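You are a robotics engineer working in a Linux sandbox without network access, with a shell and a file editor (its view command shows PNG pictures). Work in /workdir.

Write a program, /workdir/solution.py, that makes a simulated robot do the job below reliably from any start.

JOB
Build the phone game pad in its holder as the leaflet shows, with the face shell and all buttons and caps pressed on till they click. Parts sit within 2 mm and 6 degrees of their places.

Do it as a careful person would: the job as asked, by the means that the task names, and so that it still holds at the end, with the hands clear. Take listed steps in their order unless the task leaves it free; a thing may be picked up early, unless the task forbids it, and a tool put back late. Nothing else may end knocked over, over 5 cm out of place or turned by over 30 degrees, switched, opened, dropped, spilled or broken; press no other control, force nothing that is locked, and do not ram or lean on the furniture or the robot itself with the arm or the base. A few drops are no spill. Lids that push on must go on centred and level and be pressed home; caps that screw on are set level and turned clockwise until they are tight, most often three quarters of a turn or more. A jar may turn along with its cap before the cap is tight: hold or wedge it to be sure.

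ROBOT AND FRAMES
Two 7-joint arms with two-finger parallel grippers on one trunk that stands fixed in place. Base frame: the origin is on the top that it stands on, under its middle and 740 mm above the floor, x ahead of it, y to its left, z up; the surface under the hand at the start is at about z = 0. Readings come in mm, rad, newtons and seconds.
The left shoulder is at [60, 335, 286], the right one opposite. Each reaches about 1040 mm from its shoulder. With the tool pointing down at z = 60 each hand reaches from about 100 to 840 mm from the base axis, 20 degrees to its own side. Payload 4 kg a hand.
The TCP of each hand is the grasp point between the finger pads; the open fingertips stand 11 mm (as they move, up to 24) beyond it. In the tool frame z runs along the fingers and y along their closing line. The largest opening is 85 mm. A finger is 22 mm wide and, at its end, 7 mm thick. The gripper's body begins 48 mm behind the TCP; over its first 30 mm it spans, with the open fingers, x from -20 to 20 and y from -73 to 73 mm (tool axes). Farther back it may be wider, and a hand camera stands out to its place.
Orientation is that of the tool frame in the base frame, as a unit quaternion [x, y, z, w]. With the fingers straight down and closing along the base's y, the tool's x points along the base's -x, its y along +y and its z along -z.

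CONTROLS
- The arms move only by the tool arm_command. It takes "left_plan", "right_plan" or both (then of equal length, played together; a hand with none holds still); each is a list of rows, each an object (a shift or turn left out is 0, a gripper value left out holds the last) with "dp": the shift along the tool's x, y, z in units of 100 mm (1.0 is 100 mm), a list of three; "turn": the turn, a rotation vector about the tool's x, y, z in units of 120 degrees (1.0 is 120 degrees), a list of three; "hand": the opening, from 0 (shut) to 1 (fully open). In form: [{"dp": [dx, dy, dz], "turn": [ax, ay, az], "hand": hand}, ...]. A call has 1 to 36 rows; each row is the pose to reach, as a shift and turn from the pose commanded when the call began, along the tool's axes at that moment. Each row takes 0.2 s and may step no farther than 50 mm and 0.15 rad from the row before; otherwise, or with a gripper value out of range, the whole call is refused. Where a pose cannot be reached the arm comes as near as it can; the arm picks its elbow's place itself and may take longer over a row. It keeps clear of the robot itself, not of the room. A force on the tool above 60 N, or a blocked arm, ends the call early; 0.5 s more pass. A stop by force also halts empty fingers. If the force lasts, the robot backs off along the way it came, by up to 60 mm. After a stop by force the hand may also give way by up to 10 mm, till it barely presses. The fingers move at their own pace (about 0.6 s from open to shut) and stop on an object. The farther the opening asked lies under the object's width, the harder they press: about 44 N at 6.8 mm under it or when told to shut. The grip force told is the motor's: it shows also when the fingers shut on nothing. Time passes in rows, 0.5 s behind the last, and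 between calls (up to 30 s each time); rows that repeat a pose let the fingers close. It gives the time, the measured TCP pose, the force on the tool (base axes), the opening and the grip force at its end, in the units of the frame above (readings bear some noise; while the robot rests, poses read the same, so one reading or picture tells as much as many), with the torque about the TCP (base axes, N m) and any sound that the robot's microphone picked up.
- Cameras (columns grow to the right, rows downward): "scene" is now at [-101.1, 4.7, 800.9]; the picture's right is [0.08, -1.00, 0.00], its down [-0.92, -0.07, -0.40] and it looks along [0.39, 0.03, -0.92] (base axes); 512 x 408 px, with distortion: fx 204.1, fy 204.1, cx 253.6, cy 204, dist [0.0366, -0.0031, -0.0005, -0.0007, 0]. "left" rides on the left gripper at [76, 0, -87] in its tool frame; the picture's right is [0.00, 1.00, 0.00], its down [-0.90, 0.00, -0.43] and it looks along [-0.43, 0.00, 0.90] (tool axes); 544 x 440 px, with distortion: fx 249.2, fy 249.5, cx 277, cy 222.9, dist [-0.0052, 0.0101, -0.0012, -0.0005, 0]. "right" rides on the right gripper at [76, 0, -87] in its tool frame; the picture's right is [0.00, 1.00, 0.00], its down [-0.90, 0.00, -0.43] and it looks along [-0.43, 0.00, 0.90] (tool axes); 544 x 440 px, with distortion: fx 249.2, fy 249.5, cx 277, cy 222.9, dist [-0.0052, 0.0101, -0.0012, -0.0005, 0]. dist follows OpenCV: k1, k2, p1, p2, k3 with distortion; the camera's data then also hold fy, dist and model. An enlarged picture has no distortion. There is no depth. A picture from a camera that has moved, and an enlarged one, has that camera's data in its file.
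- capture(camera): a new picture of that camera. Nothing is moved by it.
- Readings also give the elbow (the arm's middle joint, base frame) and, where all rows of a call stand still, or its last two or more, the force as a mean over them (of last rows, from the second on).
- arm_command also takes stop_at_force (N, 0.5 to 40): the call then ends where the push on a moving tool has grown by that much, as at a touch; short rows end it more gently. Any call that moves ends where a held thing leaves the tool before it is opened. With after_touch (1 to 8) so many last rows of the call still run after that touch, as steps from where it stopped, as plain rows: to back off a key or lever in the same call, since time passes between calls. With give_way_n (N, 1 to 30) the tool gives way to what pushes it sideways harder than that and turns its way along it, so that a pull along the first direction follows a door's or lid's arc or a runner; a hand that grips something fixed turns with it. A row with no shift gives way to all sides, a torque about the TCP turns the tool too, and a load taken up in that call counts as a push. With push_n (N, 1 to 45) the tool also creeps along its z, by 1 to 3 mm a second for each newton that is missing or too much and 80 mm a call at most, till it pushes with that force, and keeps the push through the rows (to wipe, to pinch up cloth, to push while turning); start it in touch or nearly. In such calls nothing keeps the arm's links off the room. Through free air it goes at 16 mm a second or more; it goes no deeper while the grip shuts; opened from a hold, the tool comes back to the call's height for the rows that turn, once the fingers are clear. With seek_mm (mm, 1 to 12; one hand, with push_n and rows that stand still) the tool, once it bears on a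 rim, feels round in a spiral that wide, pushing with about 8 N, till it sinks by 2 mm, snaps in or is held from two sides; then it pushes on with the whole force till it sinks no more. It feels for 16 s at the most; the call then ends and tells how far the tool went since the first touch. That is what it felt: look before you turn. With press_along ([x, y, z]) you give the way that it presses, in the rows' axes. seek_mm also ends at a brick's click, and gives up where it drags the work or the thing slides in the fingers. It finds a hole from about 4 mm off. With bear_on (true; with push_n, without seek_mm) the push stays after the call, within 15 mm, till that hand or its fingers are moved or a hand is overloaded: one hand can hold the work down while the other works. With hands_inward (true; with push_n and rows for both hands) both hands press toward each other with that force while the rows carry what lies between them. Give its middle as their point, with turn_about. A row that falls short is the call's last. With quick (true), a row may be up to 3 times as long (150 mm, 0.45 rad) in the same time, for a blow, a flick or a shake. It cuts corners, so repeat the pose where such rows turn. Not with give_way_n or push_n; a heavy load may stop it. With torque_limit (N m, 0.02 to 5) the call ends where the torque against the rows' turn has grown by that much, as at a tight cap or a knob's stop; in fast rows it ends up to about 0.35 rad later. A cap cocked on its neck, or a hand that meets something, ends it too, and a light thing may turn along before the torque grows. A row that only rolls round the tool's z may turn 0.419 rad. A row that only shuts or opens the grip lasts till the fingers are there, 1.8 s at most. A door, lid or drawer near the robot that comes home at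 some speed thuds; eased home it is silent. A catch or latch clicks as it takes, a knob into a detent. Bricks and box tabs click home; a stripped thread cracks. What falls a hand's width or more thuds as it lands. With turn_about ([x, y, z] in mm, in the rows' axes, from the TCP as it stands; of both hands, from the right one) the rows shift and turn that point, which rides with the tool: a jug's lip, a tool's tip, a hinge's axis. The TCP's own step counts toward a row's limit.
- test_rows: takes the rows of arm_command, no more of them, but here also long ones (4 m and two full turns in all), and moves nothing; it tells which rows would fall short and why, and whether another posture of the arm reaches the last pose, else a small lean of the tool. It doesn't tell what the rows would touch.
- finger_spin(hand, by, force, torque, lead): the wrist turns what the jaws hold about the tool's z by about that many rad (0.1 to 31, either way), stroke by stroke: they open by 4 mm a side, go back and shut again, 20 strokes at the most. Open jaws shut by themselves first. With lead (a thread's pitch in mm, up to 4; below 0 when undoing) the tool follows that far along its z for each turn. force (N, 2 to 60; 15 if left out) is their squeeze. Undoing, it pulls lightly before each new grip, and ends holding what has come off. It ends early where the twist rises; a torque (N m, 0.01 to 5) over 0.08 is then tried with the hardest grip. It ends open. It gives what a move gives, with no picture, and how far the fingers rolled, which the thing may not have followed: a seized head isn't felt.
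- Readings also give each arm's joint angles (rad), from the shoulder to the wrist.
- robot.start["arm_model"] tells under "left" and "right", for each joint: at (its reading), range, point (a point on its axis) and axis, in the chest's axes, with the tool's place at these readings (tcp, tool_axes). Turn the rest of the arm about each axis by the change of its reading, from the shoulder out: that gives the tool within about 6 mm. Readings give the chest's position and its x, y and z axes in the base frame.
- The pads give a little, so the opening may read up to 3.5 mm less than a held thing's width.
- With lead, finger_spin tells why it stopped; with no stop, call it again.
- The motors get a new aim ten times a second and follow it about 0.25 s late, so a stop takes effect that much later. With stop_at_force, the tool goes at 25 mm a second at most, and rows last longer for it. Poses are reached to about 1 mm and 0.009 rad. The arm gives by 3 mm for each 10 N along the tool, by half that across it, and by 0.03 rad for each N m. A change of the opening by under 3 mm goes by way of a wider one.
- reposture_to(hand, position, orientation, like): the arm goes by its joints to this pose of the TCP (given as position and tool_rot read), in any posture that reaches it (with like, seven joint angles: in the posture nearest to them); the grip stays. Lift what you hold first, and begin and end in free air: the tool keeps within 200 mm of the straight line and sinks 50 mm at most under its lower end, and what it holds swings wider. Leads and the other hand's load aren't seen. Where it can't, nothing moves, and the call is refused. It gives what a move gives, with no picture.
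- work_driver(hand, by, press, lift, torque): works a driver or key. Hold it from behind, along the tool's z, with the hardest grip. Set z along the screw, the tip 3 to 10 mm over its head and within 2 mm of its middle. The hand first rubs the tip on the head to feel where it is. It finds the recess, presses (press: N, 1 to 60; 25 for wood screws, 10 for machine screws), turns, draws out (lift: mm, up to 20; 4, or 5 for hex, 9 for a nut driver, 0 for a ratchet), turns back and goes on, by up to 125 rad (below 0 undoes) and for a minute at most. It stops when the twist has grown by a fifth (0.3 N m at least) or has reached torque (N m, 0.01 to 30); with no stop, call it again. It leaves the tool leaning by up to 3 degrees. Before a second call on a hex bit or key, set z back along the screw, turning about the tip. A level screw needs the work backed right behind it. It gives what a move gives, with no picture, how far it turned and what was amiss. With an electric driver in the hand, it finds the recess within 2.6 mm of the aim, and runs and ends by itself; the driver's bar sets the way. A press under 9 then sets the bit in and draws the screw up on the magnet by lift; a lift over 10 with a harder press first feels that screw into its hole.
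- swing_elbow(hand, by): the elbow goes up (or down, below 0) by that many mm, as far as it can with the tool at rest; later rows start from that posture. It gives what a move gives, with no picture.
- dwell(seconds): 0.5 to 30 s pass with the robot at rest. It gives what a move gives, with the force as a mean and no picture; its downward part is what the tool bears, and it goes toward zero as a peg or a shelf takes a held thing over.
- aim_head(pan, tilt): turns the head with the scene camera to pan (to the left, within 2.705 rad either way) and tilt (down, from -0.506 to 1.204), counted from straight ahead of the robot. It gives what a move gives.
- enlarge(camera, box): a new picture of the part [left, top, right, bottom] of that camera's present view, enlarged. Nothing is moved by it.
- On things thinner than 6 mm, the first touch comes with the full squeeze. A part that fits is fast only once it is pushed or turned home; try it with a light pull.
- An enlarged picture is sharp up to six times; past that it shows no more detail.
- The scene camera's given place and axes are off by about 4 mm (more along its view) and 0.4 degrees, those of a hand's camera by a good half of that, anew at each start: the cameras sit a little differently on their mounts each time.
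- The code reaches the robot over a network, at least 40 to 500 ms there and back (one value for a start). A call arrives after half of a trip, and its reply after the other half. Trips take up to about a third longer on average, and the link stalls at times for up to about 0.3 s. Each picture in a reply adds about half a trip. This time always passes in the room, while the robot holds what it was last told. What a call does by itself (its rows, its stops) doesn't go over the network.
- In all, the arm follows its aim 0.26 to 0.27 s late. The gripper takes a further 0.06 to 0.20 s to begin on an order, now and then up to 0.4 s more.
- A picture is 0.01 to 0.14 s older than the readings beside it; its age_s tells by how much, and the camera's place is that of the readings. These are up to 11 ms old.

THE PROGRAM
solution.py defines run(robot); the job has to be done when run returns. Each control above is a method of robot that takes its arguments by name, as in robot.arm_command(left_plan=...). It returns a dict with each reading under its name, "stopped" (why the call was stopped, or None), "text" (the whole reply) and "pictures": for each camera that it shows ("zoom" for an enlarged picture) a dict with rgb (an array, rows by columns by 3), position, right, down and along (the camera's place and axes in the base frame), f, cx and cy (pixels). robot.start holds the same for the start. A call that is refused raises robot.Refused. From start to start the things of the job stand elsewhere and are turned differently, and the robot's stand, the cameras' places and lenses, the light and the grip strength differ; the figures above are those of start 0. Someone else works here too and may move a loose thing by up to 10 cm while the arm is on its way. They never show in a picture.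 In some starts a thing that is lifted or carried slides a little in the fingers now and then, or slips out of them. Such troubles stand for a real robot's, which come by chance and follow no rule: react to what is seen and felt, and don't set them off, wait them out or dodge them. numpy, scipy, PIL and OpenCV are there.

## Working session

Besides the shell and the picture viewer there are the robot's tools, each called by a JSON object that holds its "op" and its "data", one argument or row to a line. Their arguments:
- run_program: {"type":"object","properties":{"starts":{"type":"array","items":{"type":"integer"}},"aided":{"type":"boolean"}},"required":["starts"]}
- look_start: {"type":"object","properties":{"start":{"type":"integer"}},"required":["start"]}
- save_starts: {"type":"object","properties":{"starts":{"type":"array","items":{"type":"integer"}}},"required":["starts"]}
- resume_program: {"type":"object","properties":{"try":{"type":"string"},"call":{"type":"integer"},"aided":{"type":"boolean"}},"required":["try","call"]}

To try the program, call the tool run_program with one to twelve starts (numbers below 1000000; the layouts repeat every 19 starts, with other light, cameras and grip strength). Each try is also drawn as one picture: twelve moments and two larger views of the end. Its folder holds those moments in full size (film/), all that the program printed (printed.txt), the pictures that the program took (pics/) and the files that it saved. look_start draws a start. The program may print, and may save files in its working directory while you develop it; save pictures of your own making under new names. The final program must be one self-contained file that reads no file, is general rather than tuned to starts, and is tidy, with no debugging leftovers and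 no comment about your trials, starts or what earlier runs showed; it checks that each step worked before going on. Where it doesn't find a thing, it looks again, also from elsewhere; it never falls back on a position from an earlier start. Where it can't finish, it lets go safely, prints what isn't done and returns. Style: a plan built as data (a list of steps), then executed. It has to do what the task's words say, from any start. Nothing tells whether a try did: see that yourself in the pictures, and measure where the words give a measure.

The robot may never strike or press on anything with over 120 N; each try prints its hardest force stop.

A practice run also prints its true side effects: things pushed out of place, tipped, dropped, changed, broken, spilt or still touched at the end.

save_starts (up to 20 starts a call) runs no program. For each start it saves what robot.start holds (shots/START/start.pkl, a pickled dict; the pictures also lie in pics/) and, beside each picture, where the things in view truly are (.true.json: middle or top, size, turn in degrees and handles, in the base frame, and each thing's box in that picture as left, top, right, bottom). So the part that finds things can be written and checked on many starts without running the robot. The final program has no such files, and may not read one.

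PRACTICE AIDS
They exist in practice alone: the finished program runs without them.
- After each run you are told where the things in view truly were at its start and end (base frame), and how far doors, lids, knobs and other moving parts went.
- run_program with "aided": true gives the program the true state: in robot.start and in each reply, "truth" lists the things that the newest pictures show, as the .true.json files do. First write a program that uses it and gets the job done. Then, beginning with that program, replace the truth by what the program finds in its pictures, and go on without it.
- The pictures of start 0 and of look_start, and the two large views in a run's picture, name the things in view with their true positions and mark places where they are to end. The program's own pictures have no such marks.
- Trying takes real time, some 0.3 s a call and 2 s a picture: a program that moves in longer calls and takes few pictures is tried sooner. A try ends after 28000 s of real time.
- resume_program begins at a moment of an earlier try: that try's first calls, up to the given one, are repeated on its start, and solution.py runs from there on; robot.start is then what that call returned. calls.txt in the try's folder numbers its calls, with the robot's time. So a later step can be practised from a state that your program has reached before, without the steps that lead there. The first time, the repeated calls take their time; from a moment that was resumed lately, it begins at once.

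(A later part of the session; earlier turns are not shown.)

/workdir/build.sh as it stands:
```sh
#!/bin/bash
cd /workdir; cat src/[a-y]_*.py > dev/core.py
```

```bash
cd /workdir; cat src/build.sh; cat src/a_head.py src/b_parts.py src/c_vision.py
```

```text
"""Builds the phone game pad in its holder, step by step as the leaflet shows.

Lengths are in mm and angles in rad; poses are 4 x 4 matrices in the base frame.
A part's frame has its origin in the middle of its underside. In the built pad, x runs
toward the play buttons and y away from the thumb sticks.
"""
from collections import namedtuple
from dataclasses import dataclass, field

import cv2
import numpy as np
from scipy import ndimage
from scipy.spatial.transform import Rotation

PI = np.pi


class Trouble(Exception):
    """Something did not go as it should."""


# ---------------------------------------------------------------- geometry

def pose(x=0.0, y=0.0, z=0.0, yaw=0.0):
    c, s = np.cos(yaw), np.sin(yaw)
    return np.array([[c, -s, 0, x], [s, c, 0, y], [0, 0, 1, z], [0, 0, 0, 1.0]])


def twist(v):
    """The pose made of the shift v[:3] and the rotation vector v[3:]."""
    m = np.eye(4)
    m[:3, 3] = v[:3]
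    m[:3, :3] = cv2.Rodrigues(np.array(v[3:6], float))[0]
    return m


def untwist(m):
    return np.r_[m[:3, 3], Rotation.from_matrix(m[:3, :3]).as_rotvec()]


def inv(m):
    return np.linalg.inv(m)


def carry(m, points):
    return np.asarray(points, float) @ m[:3, :3].T + m[:3, 3]


def yaw_of(m):
    return np.arctan2(m[1, 0], m[0, 0])


def wrap(angle, period=2 * PI):
    return (angle + period / 2) % period - period / 2


def norm(v):
    return np.linalg.norm(v, axis=-1)


def apart(a, b):
    """The level distance of two poses."""
    return norm(a[:2, 3] - b[:2, 3])


def rounded(length, width, radius=0.0, x=0.0, y=0.0):
    """The outline of a rectangle with round corners, anticlockwise."""
    points = []
    for k, (sx, sy) in enumerate(((1, 1), (-1, 1), (-1, -1), (1, -1))):
        for a in np.linspace(0, PI / 2, 7 if radius > 1.5 else 2) + k * PI / 2:
            points.append((x + sx * (length / 2 - radius) + radius * np.cos(a),
                           y + sy * (width / 2 - radius) + radius * np.sin(a)))
    points = np.array(points)
    return points[norm(points - np.roll(points, 1, 0)) > 1e-6]


def circle(radius, x=0.0, y=0.0):
    return rounded(2 * radius, 2 * radius, radius, x, y) if radius > 1.5 else \
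        np.array([(x + radius * np.cos(a), y + radius * np.sin(a)) for a in np.arange(8) * PI / 4])


class Prism:
    """An upright solid over a convex outline."""

    def __init__(self, outline, low, high):
        self.outline, self.low, self.high = outline, low, high
        side = np.roll(outline, -1, 0) - outline
        out = np.c_[side[:, 1], -side[:, 0], np.zeros(len(side))] / norm(side)[:, None]
        self.normals = np.r_[out, [[0, 0, 1], [0, 0, -1]]]
        self.offsets = np.r_[(out[:, :2] * outline).sum(1), high, -low]

    def corners(self):
        return np.array([(*p, z) for z in (self.low, self.high) for p in self.outline])

    def distance(self, points):
        """About how far the points lie outside."""
        d = points @ self.normals.T - self.offsets
        side, end = d[..., :-2].max(-1), d[..., -2:].max(-1)
        return np.where((side > 0) & (end > 0), np.hypot(side, end), np.maximum(side, end))

    def hides(self, points, eye, margin=-0.15):
        """Whether the solid, grown by the margin, stands between the points and the eye."""
        depth = self.offsets + margin - points @ self.normals.T
        rate = (eye - points) @ self.normals.T
        t = depth / np.where(np.abs(rate) < 1e-9, 1e-9, rate)
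        enter = np.where(rate < -1e-9, t, 0).max(1)
        leave = np.where(rate >= -1e-9, t, 1).min(1)
        return enter < leave


def rim(outline, z, facing=0, closed=True, gap=1.5):
    """Sample points along an edge, as rows of place (3), direction (3) and facing (1).

    Facing 1 marks an edge that is seen only from outside the outline, -1 only from inside.
    """
    ends = np.r_[outline, outline[:1]] if closed else np.asarray(outline, float)
    way = np.r_[0, np.cumsum(norm(np.diff(ends, axis=0)))]
    count = max(int(way[-1] / gap), 2)
    s = (np.arange(count) + 0.5) * way[-1] / count
    k = np.searchsorted(way, s) - 1
    along = (ends[k + 1] - ends[k]) / (way[k + 1] - way[k])[:, None]
    place = ends[k] + along * (s - way[k])[:, None]
    return np.c_[place, np.full(count, z), along, np.zeros(count), np.full(count, facing)]


def line(x0, y0, x1, y1, z, facing=0, gap=1.5):
    return rim([(x0, y0), (x1, y1)], z, facing, False, gap)


def mirrored(edge):
    """The edge with its three mirror images about the x and y axes."""
    return np.vstack([edge * [sx, sy, 1, sy, sx, 1, 1] for sx in (1, -1) for sy in (1, -1)])


# ---------------------------------------------------------------- the parts

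class Shape:
    """What a kind of thing looks like: its solids, its edges and the turn that maps it on itself."""

    def __init__(self, name, solids, edges, period, opaque=None, rest=0.0):
        self.name, self.solids, self.period, self.rest = name, solids, period, rest
        self.groups = edges
        self.edges = np.vstack(edges)
        self.opaque = solids if opaque is None else opaque
        self.round = period == 0
        self.height = max(s.high for s in solids)
        self.radius = max(norm(s.outline).max() for s in solids)


def block(name, outline, height, period, marks=(), gap=0.7):
    edges = [rim(outline, height - 0.3, 0, gap=gap), rim(outline, 0.3, 1, gap=gap), *marks]
    return Shape(name, [Prism(outline, 0, height)], edges, period)


def holder_shape():
    plate = rounded(200, 110, 7)
    walls = [Prism(rounded(45, 4.5, 0, x, y), 12, 18) for x in (-52.5, 52.5) for y in (-32.75, 32.75)]
    walls += [Prism(rounded(4.5, 61, 0, x, 0), 12, 18) for x in (-72.75, 72.75)]
    edges = [rim(plate, 12, -1, gap=4), mirrored(line(74, 35, 31, 35, 18, -1)),
             mirrored(line(75, 0, 75, 34, 18, -1)), mirrored(line(74, 35, 31, 35, 12, 1)),
             mirrored(line(75, 0, 75, 34, 12, 1))]
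    return Shape('holder', [Prism(plate, 0, 12), *walls], edges, PI, walls)


def lower_shape():
    posts = [Prism(circle(3, x, y), 2, 12) for x in (-29, 29) for y in (-22, 22)]
    edges = [rim(rounded(140, 60, 20), 10, -1, gap=2.5), rim(rounded(140, 60, 20), 0, 1, gap=2.5),
             rim(rounded(136, 56, 18), 2, -1, gap=2.5),
             mirrored(line(21.4, 0, 21.4, 14, 2, -1)), mirrored(line(22.9, 0, 22.9, 15, 5, -1)),
             mirrored(line(21, 14.4, 12, 14.4, 2, -1)), mirrored(line(22, 15.9, 12, 15.9, 5, -1)),
             mirrored(line(50, 12.4, 39, 12.4, 2, -1)), mirrored(line(52, 13.9, 37, 13.9, 5, -1)),
             np.vstack([rim(p.outline, 12, 0, gap=1) for p in posts])]
    return Shape('lower shell', [Prism(rounded(140, 60, 20), 0, 12)], edges, 2 * PI, posts)


def board_shape():
    outline = rounded(135, 55, 18)
    switches = [Prism(rounded(13.5, 5.5, 0, x, y), 2, 7) for x, y in ((-33.7, 22.5), (0, 13.7), (33.7, 22.5))]
    edges = [rim(outline, 2, -1, gap=2.5), rim(outline, 0, 1, gap=2.5),
             *[rim(s.outline, 7, 0, gap=1) for s in switches],
             *[rim(circle(2.6, x, -22), 2, 0, gap=1) for x in (-29, 29)],
             *[rim(circle(2.4, x, -2), 5, 0, gap=1) for x in (-46, 46)],
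             *[line(x - 9, y, x + 9, y, 3) for x in (-16.3, 16.3) for y in (-2.4, -21.6)]]
    return Shape('circuit board', [Prism(outline, 0, 2), *switches], edges, 2 * PI, switches, rest=11)


def face_shape():
    holes = [rounded(22.6, 6.6, 2.3, -33.5, 22), rounded(22.6, 6.6, 2.3, 33.5, 22), rounded(14.6, 8.6, 4.2, 0, 13.7),
             circle(6, -16.3, -12), circle(6, 16.3, -12), circle(6.4, -46, -2)]
    buttons = [(34.4, -2), (46, 9.6), (57.6, -2), (46, -13.6)]
    outline = rounded(140, 60, 20)
    edges = [rim(outline, 16, 0, gap=2.5), *[rim(h, 15.3, 1) for h in holes], *[rim(h, 14, -1) for h in holes],
             *[rim(circle(7.1, *b), 16) for b in buttons]]
    return Shape('face shell', [Prism(outline, 0, 16)], edges, 2 * PI, [])


def motor_shape():
    base, clamp = Prism(rounded(12, 24, 0.8), 0, 2.5), Prism(rounded(12, 8, 0.8, 0, -4), 0, 10)
    body = Prism(rounded(8, 22.5, 0), 2.5, 9)
    edges = [rim(base.outline, 0.3, 1, gap=0.7), rim(base.outline, 2.2, -1, gap=0.7), rim(clamp.outline, 9.7, 0, gap=0.7)]
    return Shape('rumble motor', [base, clamp, body], edges, 2 * PI)


def stick_shape():
    body = Prism(rounded(16, 16, 0.6), 0, 8)
    edges = [rim(body.outline, 7.8, 0, gap=0.7), rim(body.outline, 0.3, 1, gap=0.7), rim(circle(5.5), 8, 0, gap=0.7)]
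    return Shape('stick module', [body, Prism(circle(2), 8, 16)], edges, PI / 2)


def rubber_shape():
    edges = [rim(circle(16.5), 5, 0, gap=1), rim(circle(16.5), 0, 1, gap=1), rim(circle(2.7), 5, 0, gap=0.7)]
    return Shape('contact rubber', [Prism(circle(16.5), 0, 5)], edges, 0, rest=11)


def cap_shape():
    edges = [rim(circle(9), 14.5, -1, gap=0.7), rim(circle(9), 7, 1, gap=0.7)]
    return Shape('thumb cap', [Prism(circle(9), 7, 15), Prism(circle(4.5), 0, 7)], edges, 0)


def cross_shape():
    arms = [Prism(rounded(25, 8, 1), 9, 15), Prism(rounded(8, 25, 1), 9, 15)]
    edges = []
    for z, facing in ((14.7, -1), (9.3, 1)):
        both = np.vstack([rim(arm.outline, z, facing, gap=0.7) for arm in arms])
        edges.append(both[np.abs(both[:, :2]).max(1) > 4.5])
    return Shape('direction cross', [*arms, Prism(circle(6), 0, 9)], edges, PI / 2)


HOLDER, LOWER, BOARD, FACE = holder_shape(), lower_shape(), board_shape(), face_shape()
MOTOR, STICK, RUBBER, CAP, CROSS = motor_shape(), stick_shape(), rubber_shape(), cap_shape(), cross_shape()
BATTERY = block('battery', rounded(42, 28, 2), 8.5, PI, gap=1)
BAR = block('shoulder bar', rounded(22, 6, 2), 12, PI)
HOME = block('home button', rounded(14, 8, 3.9), 11, PI)
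TEAL, PURPLE, YELLOW, PINK = (block(colour + ' button', circle(5), 12, 0, gap=0.5)
                              for colour in ('teal', 'purple', 'yellow', 'pink'))


# ---------------------------------------------------------------- seeing

class View:
    """An undistorted picture with its camera's pose."""

    def __init__(self, picture, correction=np.eye(4)):
        self.rgb = picture['rgb']
        self.told = np.eye(4)
        self.told[:3] = np.array([picture[k] for k in ('right', 'down', 'along', 'position')]).T
        self.camera = self.told @ correction
        self.f, self.centre = picture['f'], np.array([picture['cx'], picture['cy']])
        self.size = np.array(self.rgb.shape[1::-1])
        self.blockers = []

    @property
    def eye(self):
        return self.camera[:3, 3]

    def project(self, points):
        v = (points - self.eye) @ self.camera[:3, :3]
        return self.f * v[..., :2] / np.maximum(v[..., 2:], 1.0) + self.centre

    def shows(self, points, border=3):
        uv = self.project(points)
        seen = ((uv > border) & (uv < self.size - 1 - border)).all(-1)
        for place, solid in self.blockers:
            back = inv(place)
            seen &= ~solid.hides(carry(back, points), carry(back, self.eye), 1.0)
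        return seen

    def sample(self, uv, image=None):
        uv = uv.astype(np.float32)
        return cv2.remap(self.rgb if image is None else image, uv[..., 0], uv[..., 1],
                         cv2.INTER_LINEAR, borderMode=cv2.BORDER_REPLICATE)

    def smoothed(self, sigma):
        return cv2.GaussianBlur(self.rgb.astype(np.float32), (0, 0), sigma)

    def scale(self, point):
        """Pixels for each mm at this point."""
        return self.f / ((point - self.eye) @ self.camera[:3, 2])


def visible_edges(view, shape, place):
    """The points and directions, in the shape's frame, of those edges that the view shows."""
    edges = shape.edges
    eye = carry(inv(place), view.eye)
    ray = eye - edges[:, :3]
    outward = (ray[:, 0] * edges[:, 4] - ray[:, 1] * edges[:, 3]) / norm(ray)
    edges = edges[(edges[:, 6] == 0) | (edges[:, 6] * outward > 0.06)]
    for solid in shape.opaque:
        edges = edges[~solid.hides(edges[:, :3], eye)]
    edges = edges[view.shows(carry(place, edges[:, :3]))]
    return edges[:, :3], edges[:, 3:6]


def search(view, shape, guess, reach, yaws):
    """The upright pose within reach of the guess at which the shape's edges match best."""
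    grain = max(shape.radius / 110, 0.3, 0.8 / view.scale(guess[:3, 3]))
    steps = int(reach / grain)
    half = int((shape.radius + 0.7 * shape.height) / grain) + steps + 4
    level = guess[2, 3] + shape.height
    axis = np.arange(-half, half + 1) * grain
    xs, ys = np.meshgrid(guess[0, 3] + axis, guess[1, 3] + axis, indexing='ij')
    image = view.smoothed(max(0.6, 0.6 * grain * view.scale(guess[:3, 3])))
    flat = np.log(view.sample(view.project(np.dstack([xs, ys, np.full_like(xs, level)])), image) + 15)
    gx, gy = np.gradient(flat, axis=(0, 1))
    slopes = np.array([norm(gx * np.cos(a) + gy * np.sin(a)) for a in np.arange(16) * PI / 16])
    slopes = np.maximum(slopes - np.roll(slopes, 8, 0), 0)
    maps = [cv2.GaussianBlur((s / (s + 0.03)).astype(np.float32), (0, 0), 0.9) for s in slopes]
    best = (-1.0, guess)
    for yaw in yaws:
        place = pose(*guess[:3, 3], yaw)
        points, along = visible_edges(view, shape, place)
        if len(points) < 12:
            continue
        points, along = carry(place, points), along @ place[:3, :3].T
        ray = points - view.eye
        flat = view.eye + ray * (level - view.eye[2]) / ray[:, 2:]
        cells = np.round((flat[:, :2] - guess[:2, 3]) / grain).astype(int) + half - steps
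        cells = np.clip(cells, 0, 2 * (half - steps))
        bins = np.round((np.arctan2(along[:, 1], along[:, 0]) + PI / 2) * 16 / PI).astype(int) % 16
        total = sum(maps[b][i:i + 2 * steps + 1, j:j + 2 * steps + 1] for b, (i, j) in zip(bins, cells))
        i, j = np.unravel_index(total.argmax(), total.shape)
        if total[i, j] / len(points) > best[0]:
            best = (total[i, j] / len(points), pose((i - steps) * grain, (j - steps) * grain) @ place)
    return best[1], best[0]


def edge_offsets(view, shape, place, reach):
    """Looks for the shape's edges in the picture, up to reach to either side of each.

    Gives the edges' points, their normals in the picture, the pixels found and a weight for each.
    """
    points, along = visible_edges(view, shape, place)
    if len(points) < 8:
        raise Trouble('the %s is out of view' % shape.name)
    uv = view.project(carry(place, points))
    tangent = view.project(carry(place, points + 0.3 * along)) - uv
    normal = tangent[:, ::-1] * [1, -1] / norm(tangent)[:, None]
    span = max(reach * view.scale(place[:3, 3]), 1.5)
    s = np.arange(-np.ceil(span) - 2, np.ceil(span) + 2.1, 0.5)
    image = view.smoothed(max(0.8, span / 7))
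    across = uv[:, None] + s[:, None] * normal[:, None]
    profile = np.mean([view.sample(across + k * tangent[:, None], image) for k in (-1, 0, 1)], 0)
    slope = norm(profile[:, 2:] - profile[:, :-2])
    slope /= norm(profile.mean(1))[:, None] + 20
    s = s[1:-1]
    peak = (slope[:, 1:-1] >= slope[:, :-2]) & (slope[:, 1:-1] > slope[:, 2:])
    k = (peak * slope[:, 1:-1] * np.exp(-(s[1:-1] / span) ** 2)).argmax(1) + 1
    before, top, after = (slope[np.arange(len(k)), k + d] for d in (-1, 0, 1))
    offset = s[k] + np.clip(0.25 * (before - after) / (before - 2 * top + after - 1e-9), -0.5, 0.5)
    weight = top ** 2 / (top ** 2 + 0.012 ** 2) * peak.any(1)
    return points, normal, uv + offset[:, None] * normal, weight


def solve(misfit, weight, spread, tolerance):
    """Robust least squares for small changes; spread is how large each change may be expected."""
    x = np.zeros(len(spread))
    now = misfit(x)
    slope = np.array([(misfit(d * 1e-3) - now) * 1e3 for d in np.diag(spread)]).T
    for _ in range(6):
        w = weight / (1 + ((now + slope @ x) / tolerance) ** 2) / tolerance ** 2
        x = -np.linalg.solve(slope.T @ (slope * w[:, None]) + np.eye(len(x)), slope.T @ (w * now))
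    return x * spread


UPRIGHT = np.array([3, 3, 1e-4, 1e-6, 1e-6, 0.1])
FREE = np.array([3, 3, 3, 0.1, 0.1, 0.1])


def fit(view, shape, place, spread=UPRIGHT, reaches=(1.2, 0.8, 0.5, 0.4)):
    """Fits the shape's pose to the picture; also gives the share of its edges that were found."""
    spread = np.array(spread, float)
    if shape.round:
        spread[5] = 1e-6
    scale = view.scale(place[:3, 3])
    for reach in reaches:
        points, normal, found, weight = edge_offsets(view, shape, place, reach)

        def misfit(x):
            return ((view.project(carry(place @ twist(x), points)) - found) * normal).sum(1) / scale

        change = solve(misfit, weight, spread, reach / 2)
        share = np.mean(weight * (np.abs(misfit(change)) < max(0.35, 1.0 / scale)))
        place = place @ twist(change)
    return place, share


def calibrate(views, shape, place):
    """The correction of a hand camera's mount and the shape's pose, from views of a fixed thing."""
    correction = np.eye(4)
    spread = np.r_[3, 3, 3, 0.01, 0.01, 0.01, UPRIGHT]
    for view in views:
        start, _ = search(view, shape, place, 14, yaw_of(place) + np.radians(np.arange(-3, 3.1, 0.75)))
        own, share = fit(view, shape, start, FREE, (3, 2, 1.2, 0.8, 0.5))
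        if share < 0.4:
            raise Trouble('the %s is not seen well' % shape.name)
        view.edges = edge_offsets(view, shape, own, 0.5)
    for tolerance in (5, 1, 0.3, 0.2):
        def misfit(x):
            rows = []
            for view in views:
                points, normal, found, _ = view.edges
                view.camera = view.told @ correction @ twist(x[:6])
                seen = view.project(carry(place @ twist(x[6:]), points))
                rows.append(((seen - found) * normal).sum(1) / view.scale(place[:3, 3]))
            return np.concatenate(rows)

        change = solve(misfit, np.concatenate([v.edges[3] for v in views]), spread, tolerance)
        rest = np.median(np.abs(misfit(change)))
        correction, place = correction @ twist(change[:6]), place @ twist(change[6:])
    return correction, place, restcat: src/build.sh: No such file or directory
```

```bash
cd /workdir; cat dev/lib0.py dev/kin.py dev/e4.py
```

```text
import numpy as np, pickle, os, sys, time
from scipy.spatial.transform import Rotation as Rot
BASE={'left':np.array([60.,330.]),'right':np.array([60.,-330.])}
def wrap(a): return (a+np.pi)%(2*np.pi)-np.pi
def Rdown(psi):
    c,s=np.cos(psi),np.sin(psi)
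    return np.array([[c,s,0],[s,-c,0],[0,0,-1.]])
def yaw_of(R): return np.arctan2(R[1,0],R[0,0])
class Bot:
    def __init__(s,robot):
        s.r=robot; s.last=robot.start; s.cmd={}; s.log=[]
        for h in BASE: s.sync(h)
    def pose(s,h): return np.array(s.last[h+'_position'],float), Rot.from_quat(s.last[h+'_tool_rot']).as_matrix()
    def sync(s,h): s.cmd[h]=s.pose(h)
    def rows(s,h,poses,hand=None):
        p0,R0=s.cmd[h]; out=[]
        for p,R in poses:
            row={'dp':list(map(float,R0.T@(p-p0)/100)),'turn':list(map(float,Rot.from_matrix(R0.T@R).as_rotvec()/np.radians(120)))}
            if hand is not None: row['hand']=float(hand)
            out.append(row)
        return out
    def run(s,h,poses,hand=None,**kw):
        for i in range(0,len(poses),18):
            part=poses[i:i+18]
            r=s.r.arm_command(**{h+'_plan':s.rows(h,part,hand)},**kw); s.last=r
            if r['stopped']:
                print('stopped',r['stopped']); s.sync(h); return r
            s.cmd[h]=part[-1]
        return r
    def rel(s,h,p,psi):
        d=p[:2]-BASE[h]; return wrap(psi-np.arctan2(d[1],d[0]))
    def path(s,h,p,psi,step=40):
        p0,R0=s.cmd[h]; p=np.array(p,float); psi0=yaw_of(R0)
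        q7=s.last[h+'_joint angles'][6]*(1 if h=='right' else -1)
        f0=s.rel(h,p0,psi0); f0=q7+wrap(f0-q7)
        f1=s.rel(h,p,psi)
        d0=p0[:2]-BASE[h]; d1=p[:2]-BASE[h]
        dpsi=f1-f0+wrap(np.arctan2(d1[1],d1[0])-np.arctan2(d0[1],d0[0]))
        n=int(max(1,np.ceil(np.linalg.norm(p-p0)/step),np.ceil(abs(dpsi)/0.14)))
        return [(p0+(p-p0)*k/n,Rdown(psi0+dpsi*k/n)) for k in range(1,n+1)]
    def go(s,h,p,psi,hand=None,step=40,**kw):
        r=s.run(h,s.path(h,p,psi,step),hand,**kw)
        q,R=s.pose(h); print(h,'go',np.round(p,1),round(float(np.degrees(psi)),1),'err',np.round(q-p,2),np.round(Rot.from_matrix(R@Rdown(psi).T).as_rotvec(),4),'J',r[h+'_joint angles'],'t',r['clock'])
        return r
    def cam(s,h):
        p,R=s.pose(h)
        return p+R@[76,0,-87], R@np.array([[0,1,0],[-.9026,0,-.4305],[-.4305,0,.9026]]).T
    def zoom(s,h,P,w=90,tag=''):
        c,Rc=s.cam(h); v=Rc.T@(np.array(P,float)-c); u=277+249.2*v[0]/v[2]; t=222.9+249.5*v[1]/v[2]
        hh=w*440/544
        u=np.clip(u,w/2,544-w/2); t=np.clip(t,hh/2,440-hh/2)
        r=s.r.enlarge(camera=h,box=[int(u-w/2),int(t-hh/2),int(u+w/2),int(t+hh/2)])
        pic=r['pictures']['zoom']; s.log.append(dict(tag=tag,hand=h,pic=pic,pose=s.pose(h),truth=r.get('truth'),P=P,joints=s.last[h+'_joint angles']))
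        return pic
    def save(s,name='log.pkl'): pickle.dump(s.log,open(name,'wb'))
class Kin:
    def __init__(s,model,chest):
        s.at=np.array(model['at']); s.rng=np.array(model['range'])
        s.pt=np.array(model['point'])+chest; s.ax=np.array(model['axis']); s.ax/=np.linalg.norm(s.ax,axis=1)[:,None]
        s.tcp=np.array(model['tcp'])+chest; s.R0=np.array(model['tool_axes']).T
    def fk(s,q):
        R=np.eye(3); t=np.zeros(3); P=[];A=[]
        for i in range(7):
            P.append(R@s.pt[i]+t); A.append(R@s.ax[i])
            Ri=Rot.from_rotvec(s.ax[i]*(q[i]-s.at[i])).as_matrix()
            t=t+R@(s.pt[i]-Ri@s.pt[i]); R=R@Ri
        return R@s.tcp+t,R@s.R0,np.array(P),np.array(A)
    def ik(s,p,Rt,q0,q3=0.):
        q=np.array(q0,float)
        for it in range(60):
            t,R,P,A=s.fk(q)
            e=np.r_[(p-t)/300,Rot.from_matrix(Rt@R.T).as_rotvec(),q3-q[2]]
            J=np.vstack([np.cross(A,t-P).T/300,A.T,np.eye(7)[2]])
            dq=np.linalg.solve(J.T@J+1e-4*np.eye(7),J.T@e)
            q+=dq/max(1,np.abs(dq).max()/.4)
            if np.abs(e).max()<1e-4: break
        q[6]=wrap(q[6])
        return q
class Bot2(Bot):
    def __init__(s,robot):
        Bot.__init__(s,robot)
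        s.K={h:Kin(robot.start['arm_model'][h],np.array(robot.start['chest position'])) for h in BASE}
    def rep(s,h,p,psi,R=None):
        p=np.array(p,float); R=Rdown(psi) if R is None else R
        d=p[:2]-BASE[h]; a=np.arctan2(d[1],d[0]); sg=-1 if h=='left' else 1
        q=s.K[h].ik(p,R,[sg*a,.5,0,1.9,0,.7,sg*wrap(psi-a)])
        try: r=s.r.reposture_to(hand=h,position=list(p),orientation=list(Rot.from_matrix(R).as_quat()),like=list(q))
        except s.r.Refused as e: print('refused',p,psi,np.round(q,2),e); return False
        s.last=r; s.cmd[h]=(p,R)
        if r['stopped']: print('rep stopped',r['stopped']); s.sync(h); return False
        return True
    def move(s,h,d,n=1,hand=None,**kw):
        p,R=s.cmd[h]; return s.run(h,[(p+np.array(d,float)*k/n,R) for k in range(1,n+1)],hand,**kw)
    def shot(s,h,box,tag):
        r=s.r.enlarge(camera=h,box=box) if box else s.r.capture(camera=h)
        pic=r['pictures']['zoom' if box else h]; s.log.append(dict(tag=tag,hand=h,pic=pic,pose=s.pose(h),truth=r.get('truth'),w=s.last[h+'_grip_width']))
def run(robot):
    b=Bot2(robot)
    b.rep('right',[330,-400,300],0)
    def views(h,P,name,w,z,yaws,top=True):
        P=np.array(P,float)
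        for k,psi in enumerate(np.radians(yaws)):
            x=np.array([np.cos(psi),np.sin(psi),0])
            off=76 if (k==0 and top) else 0
            if not b.rep(h,[*(P-off*x)[:2],z],psi): continue
            b.zoom(h,P,w,name)
            if w>150 and name!='holder':
                for d in (-45,0,45): b.zoom(h,P+d*np.array([np.cos(ax),np.sin(ax),0]),100,name+'_z')
    def holder(h):
        for psi,z in ((0,110),(-90,130),(180,110),(90,130),(45,70),(-45,200)):
            x=np.array([np.cos(np.radians(psi)),np.sin(np.radians(psi)),0])
            if not b.rep(h,np.array([300,43,z])-30*x,np.radians(psi)): continue
            b.zoom(h,[300,43,8],300*190/(z+80),'holder')
            for d in (-60,60): b.zoom(h,[300,43+d,8],170*190/(z+80),'holder_z')
    holder('left')
    ax=np.radians(-144); views('left',[148,112,9],'lower',240,100,[126,36,-54,-144])
    ax=np.radians(-119); views('left',[366,258,14],'board',240,100,[-29,61,-119,151])
    views('left',[325,435,14],'rubber',150,100,[152,62,-28,-118])
    views('left',[438,478,5],'motor',90,70,[139,49,-41,-131])
    views('left',[469,392,8],'stick',90,70,[-26,64,-116])
    views('left',[462,546,4],'battery',90,90,[-82,8])
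    b.rep('left',[330,330,300],0)
    holder('right')
    ax=np.radians(34); views('right',[265,-238,8],'face',240,100,[-146,-56,34,124])
    views('right',[313,-384,7],'cap',90,50,[-90,0])
    b.rep('right',[313+60,-384,35],0); b.zoom('right',[313,-384,7],90,'cap')
    views('right',[448,-93,7],'cross',90,50,[113,-112])
    b.rep('right',[448-60,-93,35],np.pi*.9); b.zoom('right',[448,-93,7],90,'cross')
    b.rep('right',[200,-100,150],0); b.shot('right',None,'mast')
    b.rep('right',[200,0,250],0); b.shot('right',None,'mast')
    b.rep('right',[100,-140,200],-1.2); b.shot('right',None,'mast')
    b.rep('right',[440,-260,40],0)
    for w in (85,65,45,25,10,0):
        b.move('right',[0,0,0],3,hand=w/85)
        b.shot('right',[130,200,430,440],'fingers')
        p=b.cmd['right'][0].copy()
        r=b.move('right',[0,0,-35],18,stop_at_force=3)
        print(w,r['right_grip_width'],r['right_position'],r['right_ft_force'],r['stopped'])
        b.move('right',p-b.cmd['right'][0],2)
    b.save()
```

View /workdir/start0/pics/000_scene.png

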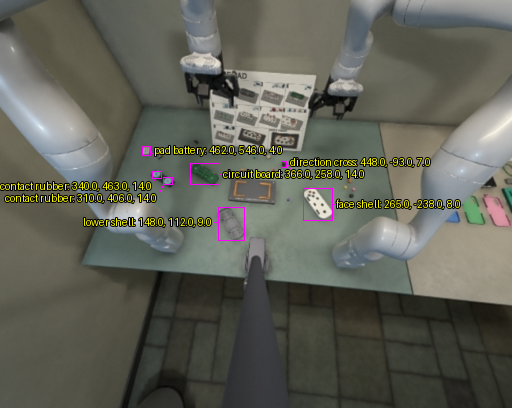

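```bash
cd /workdir; cat build.sh; cat dev/vis0.py dev/show.py dev/dims.py dev/dims2.py dev/e3.py; ls tmp | head -80; python3 -c "
import pickle
d=pickle.load(open('data/survey0.pkl','rb'))
print(d.keys())
for k,v in d['truth'].items(): print(k,v)
s=pickle.load(open('shots/0/start.pkl','rb'))
print(s['arm_model'])
print(s['text'])
"
```

```text
#!/bin/bash
cd /workdir; cat src/[a-y]_*.py > dev/core.py
import numpy as np, cv2, pickle
def proj(pic,P):
    v=(np.asarray(P,float)-pic['position'])@np.array([pic['right'],pic['down'],pic['along']]).T
    x=v[...,:2]/v[...,2:]
    if 'dist' in pic:
        r2=(x*x).sum(-1,keepdims=True); x=x*(1+pic['dist'][0]*r2+pic['dist'][1]*r2*r2)
    return pic['f']*x+[pic['cx'],pic['cy']]
def ortho(pic,c,yaw,w,h,res,z):
    # image right = yaw direction, image up = yaw+90
    u,v=np.meshgrid((np.arange(int(w/res))+.5)*res-w/2,h/2-(np.arange(int(h/res))+.5)*res)
    cs,sn=np.cos(yaw),np.sin(yaw)
    P=np.stack([c[0]+cs*u-sn*v,c[1]+sn*u+cs*v,np.full_like(u,z)],-1)
    m=proj(pic,P).astype(np.float32)
    H,W=pic['rgb'].shape[:2]
    ok=(m[...,0]>=0)&(m[...,0]<=W-1)&(m[...,1]>=0)&(m[...,1]<=H-1)
    return cv2.remap(pic['rgb'],m[...,0],m[...,1],cv2.INTER_LINEAR),ok
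def mosaic(d,res=1.0):
    im,ok=ortho(d['scene'],(400,0),-np.pi/2,1700,1100,res,0)
    for t in d['tiles']:
        a,k=ortho(t,(400,0),-np.pi/2,1700,1100,res,0); im[k]=a[k]
    return im
import pickle,sys,cv2,numpy as np
def sheet(ims,out,cols,scale=1,gamma=1):
    ims=[cv2.resize(i,None,fx=scale,fy=scale,interpolation=cv2.INTER_AREA) for i in ims]
    w=max(i.shape[1] for i in ims);h=max(i.shape[0] for i in ims)
    m=np.zeros((h*((len(ims)+cols-1)//cols),w*cols,3),np.uint8)
    for k,i in enumerate(ims): m[(k//cols)*h:(k//cols)*h+i.shape[0],(k%cols)*w:(k%cols)*w+i.shape[1]]=i
    cv2.imwrite(out,(255*(m/255.)**gamma).astype(np.uint8)[...,::-1])
def grid(im,w,h,res,step=5,gamma=.7):
    im=(255*(im/255.)**gamma).astype(np.uint8); o=im.copy()
    for a in np.arange(-(w//2//step)*step,w/2,step):
        x=int(round((a+w/2)/res-.5)); cv2.line(o,(x,0),(x,im.shape[0]),(255,255,0) if a%10==0 else (0,255,255),1)
        if a%10==0: cv2.putText(im,'%d'%a,(x+2,12),0,.4,(255,255,255),1)
    for a in np.arange(-(h//2//step)*step,h/2,step):
        y=int(round((h/2-a)/res-.5)); cv2.line(o,(0,y),(im.shape[1],y),(255,255,0) if a%10==0 else (0,255,255),1)
        if a%10==0: cv2.putText(im,'%d'%a,(2,y-2),0,.4,(255,255,255),1)
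    return cv2.addWeighted(im,.8,o,.2,0)
import sys,pickle; sys.path.insert(0,'dev')
from core import *
from show import sheet
import copy
np.set_printoptions(suppress=True,precision=2,linewidth=160)
L=pickle.load(open('data/geo0.pkl','rb'))
def draw(view,shape,place,scale=1):
    im=(255*(view.rgb/255.)**.7).astype(np.uint8)
    im=cv2.resize(im,None,fx=scale,fy=scale,interpolation=cv2.INTER_CUBIC)
    p,_=visible_edges(view,shape,place)
    for u in (view.project(carry(place,p))+.5)*scale-.5: cv2.circle(im,tuple(int(round(a*16)) for a in u),12,(255,0,0),-1,cv2.LINE_AA,4)
    return im
def groups(views,shape,place,reach=.7):
    for gi,g in enumerate(shape.groups):
        s=copy.copy(shape); s.edges=g; A=[];B=[];W=[]
        for v in views:
            try: p,n,f,w=edge_offsets(v,s,place,reach)
            except Trouble: continue
            p,t=visible_edges(v,s,place); sc=v.scale(place[:3,3])
            r=lambda q:((v.project(carry(place,q))-f)*n).sum(1)/sc
            out=np.c_[t[:,1],-t[:,0],0*t[:,0]]
            A.append(np.array([r(p+d*.01)-r(p) for d in (np.array([1,0,0]),np.array([0,1,0]),np.array([0,0,1]),out)]).T*100);B.append(r(p));W.append(w)
        if not A: continue
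        A=np.vstack(A);B=np.concatenate(B);W=np.concatenate(W)
        x=solve(lambda x:B+A@x,W,np.array([.3,.3,.5,.5]),.15)
        print('  ',gi,'z',g[0,2],'f',g[0,6],'n',len(B),'w %.2f'%W.mean(),'dx dy dz grow',x,'mad %.2f -> %.2f'%(np.median(abs(B)),np.median(abs(B+A@x))))
if __name__=='__main__':
    cal={}; import core; core.UPRIGHT[5]=1e-6
    for h in ('left','right'):
        V=[View(l['pic']) for l in L if l['hand']==h and l['tag']=='holder']
        c,H,rest=calibrate(V,HOLDER,pose(296,40,0,-PI/2)); print(h,untwist(c)*[1,1,1,1e3,1e3,1e3],H[:3,3],np.degrees(yaw_of(H)),rest); cal[h]=c
        V=[View(l['pic'],c) for l in L if l['hand']==h and l['tag'].startswith('holder')]
        groups(V,HOLDER,H,1.)
    sheet([draw(v,HOLDER,H,1.5) for v in (V[1],V[4])],'tmp/a.png',2)
    pickle.dump(cal,open('data/cal1.pkl','wb'))
from dims import *
import core
cal=pickle.load(open('data/cal1.pkl','rb'))
L2=pickle.load(open('runs/004_start0/log.pkl','rb'))
def joint(V,shape,place):
    for reach in (1.5,1,.6,.4):
        E=[]
        for v in V:
            try: E.append((v,edge_offsets(v,shape,place,reach)))
            except Trouble: pass
        def mis(x): return np.concatenate([((v.project(carry(place@twist(x),e[0]))-e[2])*e[1]).sum(1)/v.scale(place[:3,3]) for v,e in E])
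        sp=UPRIGHT.copy()
        if shape.round: sp[5]=1e-6
        place=place@twist(solve(mis,np.concatenate([e[3] for v,e in E]),sp,reach/2))
    return place
S={'lower':(LOWER,148,112,-144),'board':(BOARD,366,258,-119),'face':(FACE,265,-238,34),'motor':(MOTOR,438,478,-131),'stick':(STICK,469,392,-26),'battery':(BATTERY,462,546,-172),
 'rubber':(RUBBER,340,463,0),'cap':(CAP,313,-384,0),'cross':(CROSS,448,-93,-157),'bar':(BAR,390,-385,-3),'home':(HOME,412,-47,139),'button':(YELLOW,353,-363,0)}
ims=[]
for tag in sys.argv[1:] or S:
    sh,x,y,a=S[tag]
    V=[View(l['pic'],cal[l['hand']]) for l in L+(L2[33:] if tag in('bar','home','button','cross') else []) if l['tag'].split('_')[0]==tag]
    P=joint(V,sh,pose(x,y,sh.rest,np.radians(a)))
    print(tag,P[:2,3]-[x,y],round(np.degrees(wrap(yaw_of(P)-np.radians(a))),2))
    groups(V,sh,P,.8)
    out=[]
    for v in V[::4] if len(V)>10 else V:
        try:
            g,sc=search(v,sh,pose(2,-3)@P,8,yaw_of(P)+np.radians([-8,-4,1,4,8])); q,share=fit(v,sh,g)
            d=q[:2,3]-P[:2,3]; e=v.eye[:2]-P[:2,3]; e/=norm(e)
            out.append('[%.2f %.2f %.1f | %.2f %.2f]'%(d@e,d[0]*e[1]-d[1]*e[0],0 if sh.round else np.degrees(wrap(yaw_of(q)-yaw_of(P))),sc,share))
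        except Trouble: pass
    print('   single',*out)
    ims+=[draw(v,sh,P) for v in ([V[2],V[5],V[-1]] if len(V)>10 else V[:3])]
sheet(ims,'tmp/a.png',3)
def run(robot):
    b=Bot(robot)
    K={h:Kin(robot.start['arm_model'][h],np.array(robot.start['chest position'])) for h in BASE}
    for h,p,psi in (('left',[330,260,430],-15),('right',[330,-330,430],0)):
        p=np.array(p,float); R=Rdown(np.radians(psi))
        d=p[:2]-BASE[h]; a=np.arctan2(d[1],d[0]); sg=-1 if h=='left' else 1
        q=K[h].ik(p,R,[sg*a,.1,0,1.5,0,1.5,sg*wrap(np.radians(psi)-a)])
        r=robot.reposture_to(hand=h,position=list(p),orientation=list(Rot.from_matrix(R).as_quat()),like=list(q))
        if r['stopped']: print(r['stopped'])
    robot.aim_head(pan=0,tilt=1.1)
    out={'tiles':[],'truth':{}}
    def keep(r):
        for t in r.get('truth',[]): out['truth'][t['name'],tuple(t['centre'])]=t
    for c in ('left','right','scene'):
        r=robot.capture(camera=c); out[c]=r['pictures'][c]; keep(r)
    pic=out['scene']
    def pr(P):
        v=np.array([pic['right'],pic['down'],pic['along']])@(np.array(P,float)-pic['position'])
        x=v[:2]/v[2]; r2=x@x; x=x*(1+pic['dist'][0]*r2+pic['dist'][1]*r2*r2)
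        return pic['f']*x+[pic['cx'],pic['cy']]
    for x in (60,330,620):
        for y in (-560,-280,0,280,560):
            u,v=pr([x,y,0]); w=pic['f']*(0.46 if x<300 else 0.42 if x<500 else .38); hh=w*.8
            r=robot.enlarge(camera='scene',box=[int(u-w/2),int(v-hh/2),int(u+w/2),int(v+hh/2)])
            out['tiles'].append(r['pictures']['zoom']); keep(r)
    out['hand']=[]
    for h in BASE:
        for box in ([60,0,280,178],[264,0,484,178],[60,150,280,328],[264,150,484,328]):
            r=robot.enlarge(camera=h,box=box); out['hand'].append(r['pictures']['zoom']); keep(r)
    print(len(out['truth']))
    pickle.dump(out,open('survey.pkl','wb'))
a.png
b.png
mos0.png
mos1.png
mos10.png
mos11.png
mos12.png
mos13.png
mos14.png
mos15.png
mos16.png
mos17.png
mos18.png
mos2.png
mos3.png
mos4.png
mos5.png
mos6.png
mos7.png
mos8.png
mos9.png
dict_keys(['tiles', 'truth', 'left', 'right', 'scene', 'hand'])
('lower shell', (148.0, 112.0, 9.0)) {'name': 'lower shell', 'centre': [148.0, 112.0, 9.0], 'size': [140.0, 60.0, 18.0], 'yaw': -144.0, 'tilt': 0, 'foot_top_z': [0.0, 18.0]}
('pad battery', (462.0, 546.0, 4.0)) {'name': 'pad battery', 'centre': [462.0, 546.0, 4.0], 'size': [42.0, 28.0, 8.0], 'yaw': -172.0, 'tilt': 0, 'foot_top_z': [0.0, 9.0]}
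('circuit board', (366.0, 258.0, 14.0)) {'name': 'circuit board', 'centre': [366.0, 258.0, 14.0], 'size': [135.0, 55.0, 7.0], 'yaw': -119.0, 'tilt': 0, 'foot_top_z': [11.0, 18.0]}
('rumble motor', (541.0, 331.0, 5.0)) {'name': 'rumble motor', 'centre': [541.0, 331.0, 5.0], 'size': [12.0, 24.0, 10.0], 'yaw': -36.0, 'tilt': 0, 'foot_top_z': [0.0, 10.0]}
('stick module', (484.0, -21.0, 8.0)) {'name': 'stick module', 'centre': [484.0, -21.0, 8.0], 'size': [16.0, 16.0, 16.0], 'yaw': -55.0, 'tilt': 0, 'foot_top_z': [0.0, 16.0]}
('contact rubber', (340.0, 463.0, 14.0)) {'name': 'contact rubber', 'centre': [340.0, 463.0, 14.0], 'size': [33.0, 33.0, 5.0], 'yaw': -118.0, 'tilt': 0, 'foot_top_z': [11.0, 16.0]}
('rumble motor', (438.0, 478.0, 5.0)) {'name': 'rumble motor', 'centre': [438.0, 478.0, 5.0], 'size': [12.0, 24.0, 10.0], 'yaw': -131.0, 'tilt': 0, 'foot_top_z': [0.0, 10.0]}
('stick module', (469.0, 392.0, 8.0)) {'name': 'stick module', 'centre': [469.0, 392.0, 8.0], 'size': [16.0, 16.0, 16.0], 'yaw': -26.0, 'tilt': 0, 'foot_top_z': [0.0, 16.0]}
('contact rubber', (310.0, 406.0, 14.0)) {'name': 'contact rubber', 'centre': [310.0, 406.0, 14.0], 'size': [33.0, 33.0, 5.0], 'yaw': -118.0, 'tilt': 0, 'foot_top_z': [11.0, 16.0]}
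('face shell', (265.0, -238.0, 8.0)) {'name': 'face shell', 'centre': [265.0, -238.0, 8.0], 'size': [140.0, 60.0, 16.0], 'yaw': 34.0, 'tilt': 0, 'foot_top_z': [0.0, 16.0]}
('shoulder bar', (399.0, 89.0, 6.0)) {'name': 'shoulder bar', 'centre': [399.0, 89.0, 6.0], 'size': [22.0, 6.0, 12.0], 'yaw': 78.0, 'tilt': 0, 'foot_top_z': [0.0, 12.0]}
('shoulder bar', (390.0, -385.0, 6.0)) {'name': 'shoulder bar', 'centre': [390.0, -385.0, 6.0], 'size': [22.0, 6.0, 12.0], 'yaw': -3.0, 'tilt': 0, 'foot_top_z': [0.0, 12.0]}
('direction cross', (448.0, -93.0, 7.0)) {'name': 'direction cross', 'centre': [448.0, -93.0, 7.0], 'size': [25.0, 25.0, 15.0], 'yaw': -157.0, 'tilt': 0, 'foot_top_z': [0.0, 15.0]}
('home button', (412.0, -47.0, 6.0)) {'name': 'home button', 'centre': [412.0, -47.0, 6.0], 'size': [14.0, 8.0, 11.0], 'yaw': 139.0, 'tilt': 0, 'foot_top_z': [0.0, 11.0]}
('play button', (273.0, -118.0, 6.0)) {'name': 'play button', 'centre': [273.0, -118.0, 6.0], 'size': [10.0, 10.0, 12.0], 'yaw': 44.0, 'tilt': 0, 'foot_top_z': [0.0, 12.0]}
('play button', (353.0, -363.0, 6.0)) {'name': 'play button', 'centre': [353.0, -363.0, 6.0], 'size': [10.0, 10.0, 12.0], 'yaw': -5.0, 'tilt': 0, 'foot_top_z': [0.0, 12.0]}
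('thumb cap', (313.0, -384.0, 7.0)) {'name': 'thumb cap', 'centre': [313.0, -384.0, 7.0], 'size': [18.0, 18.0, 15.0], 'yaw': -179.0, 'tilt': 0, 'foot_top_z': [0.0, 15.0]}
('thumb cap', (206.0, -476.0, 7.0)) {'name': 'thumb cap', 'centre': [206.0, -476.0, 7.0], 'size': [18.0, 18.0, 15.0], 'yaw': -129.0, 'tilt': 0, 'foot_top_z': [0.0, 15.0]}
{'left': {'at': [-0.07976, 0.29548, -0.67876, 1.49226, 0.18605, 1.4193, 2.53544], 'range': [[-3.05433, 3.05433], [-2.19911, 2.19911], [-3.05433, 3.05433], [0.03491, 2.53073], [-3.05433, 3.05433], [-2.04204, 2.04204], [-3.05433, 3.05433]], 'point': [[60.0, 330.0, -128.3], [59.6, 335.4, 0.0], [120.1, 346.6, 201.3], [177.8, 346.2, 403.7], [343.7, 223.7, 373.5], [429.7, 163.9, 357.5], [429.6, 163.7, 190.0]], 'axis': [[0.0, 0.0, -1.0], [-0.0797, 0.9968, 0.0], [0.2903, 0.0232, 0.9567], [0.5367, 0.8238, -0.1828], [0.8127, -0.5629, -0.1508], [0.5694, 0.8221, 0.0], [0.0001, -0.0001, -1.0]], 'slides': [False, False, False, False, False, False, False], 'tcp': [429.6, 163.7, 48.0], 'tool_axes': [[-1.0, -0.0004, -0.0001], [-0.0004, 1.0, -0.0001], [0.0001, -0.0001, -1.0]]}, 'right': {'at': [-0.27716, 0.56043, -0.88279, 1.52315, 0.44454, 1.26816, 2.47767], 'range': [[-3.05433, 3.05433], [-2.19911, 2.19911], [-3.05433, 3.05433], [0.03491, 2.53073], [-3.05433, 3.05433], [-2.04204, 2.04204], [-3.05433, 3.05433]], 'point': [[60.0, -330.0, -128.3], [58.5, -335.2, 0.0], [164.3, -371.9, 178.2], [269.0, -397.4, 359.1], [422.9, -269.8, 299.8], [502.5, -207.3, 268.4], [502.5, -207.1, 100.9]], 'axis': [[0.0, 0.0, 1.0], [0.2735, 0.9619, 0.0], [-0.5112, 0.1454, -0.847], [-0.4556, 0.7898, 0.4106], [-0.7522, -0.5883, 0.2968], [-0.616, 0.7877, -0.0001], [-0.0011, -0.0007, 1.0]], 'slides': [False, False, False, False, False, False, False], 'tcp': [502.7, -207.0, -41.1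], 'tool_axes': [[-1.0, 0.0002, -0.0011], [0.0002, 1.0, 0.0007], [0.0011, 0.0007, -1.0]]}}
clock: 0.0
left_position: [429.6, 164.0, 333.7]
left_tool_rot: [0.0, 1.0, 0.0, 0.0]
left_ft_force: [0.5, 0.7, -0.6]
left_wrist_torque: [-0.01, -0.03, 0.03]
left_grip_width: 85.3
left_finger_force: 0.1
left_joint angles: [-0.08, 0.295, -0.679, 1.492, 0.187, 1.419, 2.536]
left_elbow: [177.2, 344.9, 693.2]
right_position: [502.8, -207.0, 244.4]
right_tool_rot: [0.0, 1.0, 0.0, 0.001]
right_ft_force: [0.1, 0.0, -0.1]
right_wrist_torque: [-0.03, 0.01, -0.01]
right_grip_width: 85.3
right_finger_force: 0.0
right_joint angles: [-0.278, 0.56, -0.883, 1.524, 0.445, 1.269, 2.478]
right_elbow: [269.0, -396.7, 645.8]
chest position: [0.1, 0.0, 285.7]
chest axes: [[1.0, 0.0004, 0.0], [-0.0004, 1.0, 0.0], [0.0, 0.0, 1.0]]
head pan, tilt: [0.08, 1.164]
```

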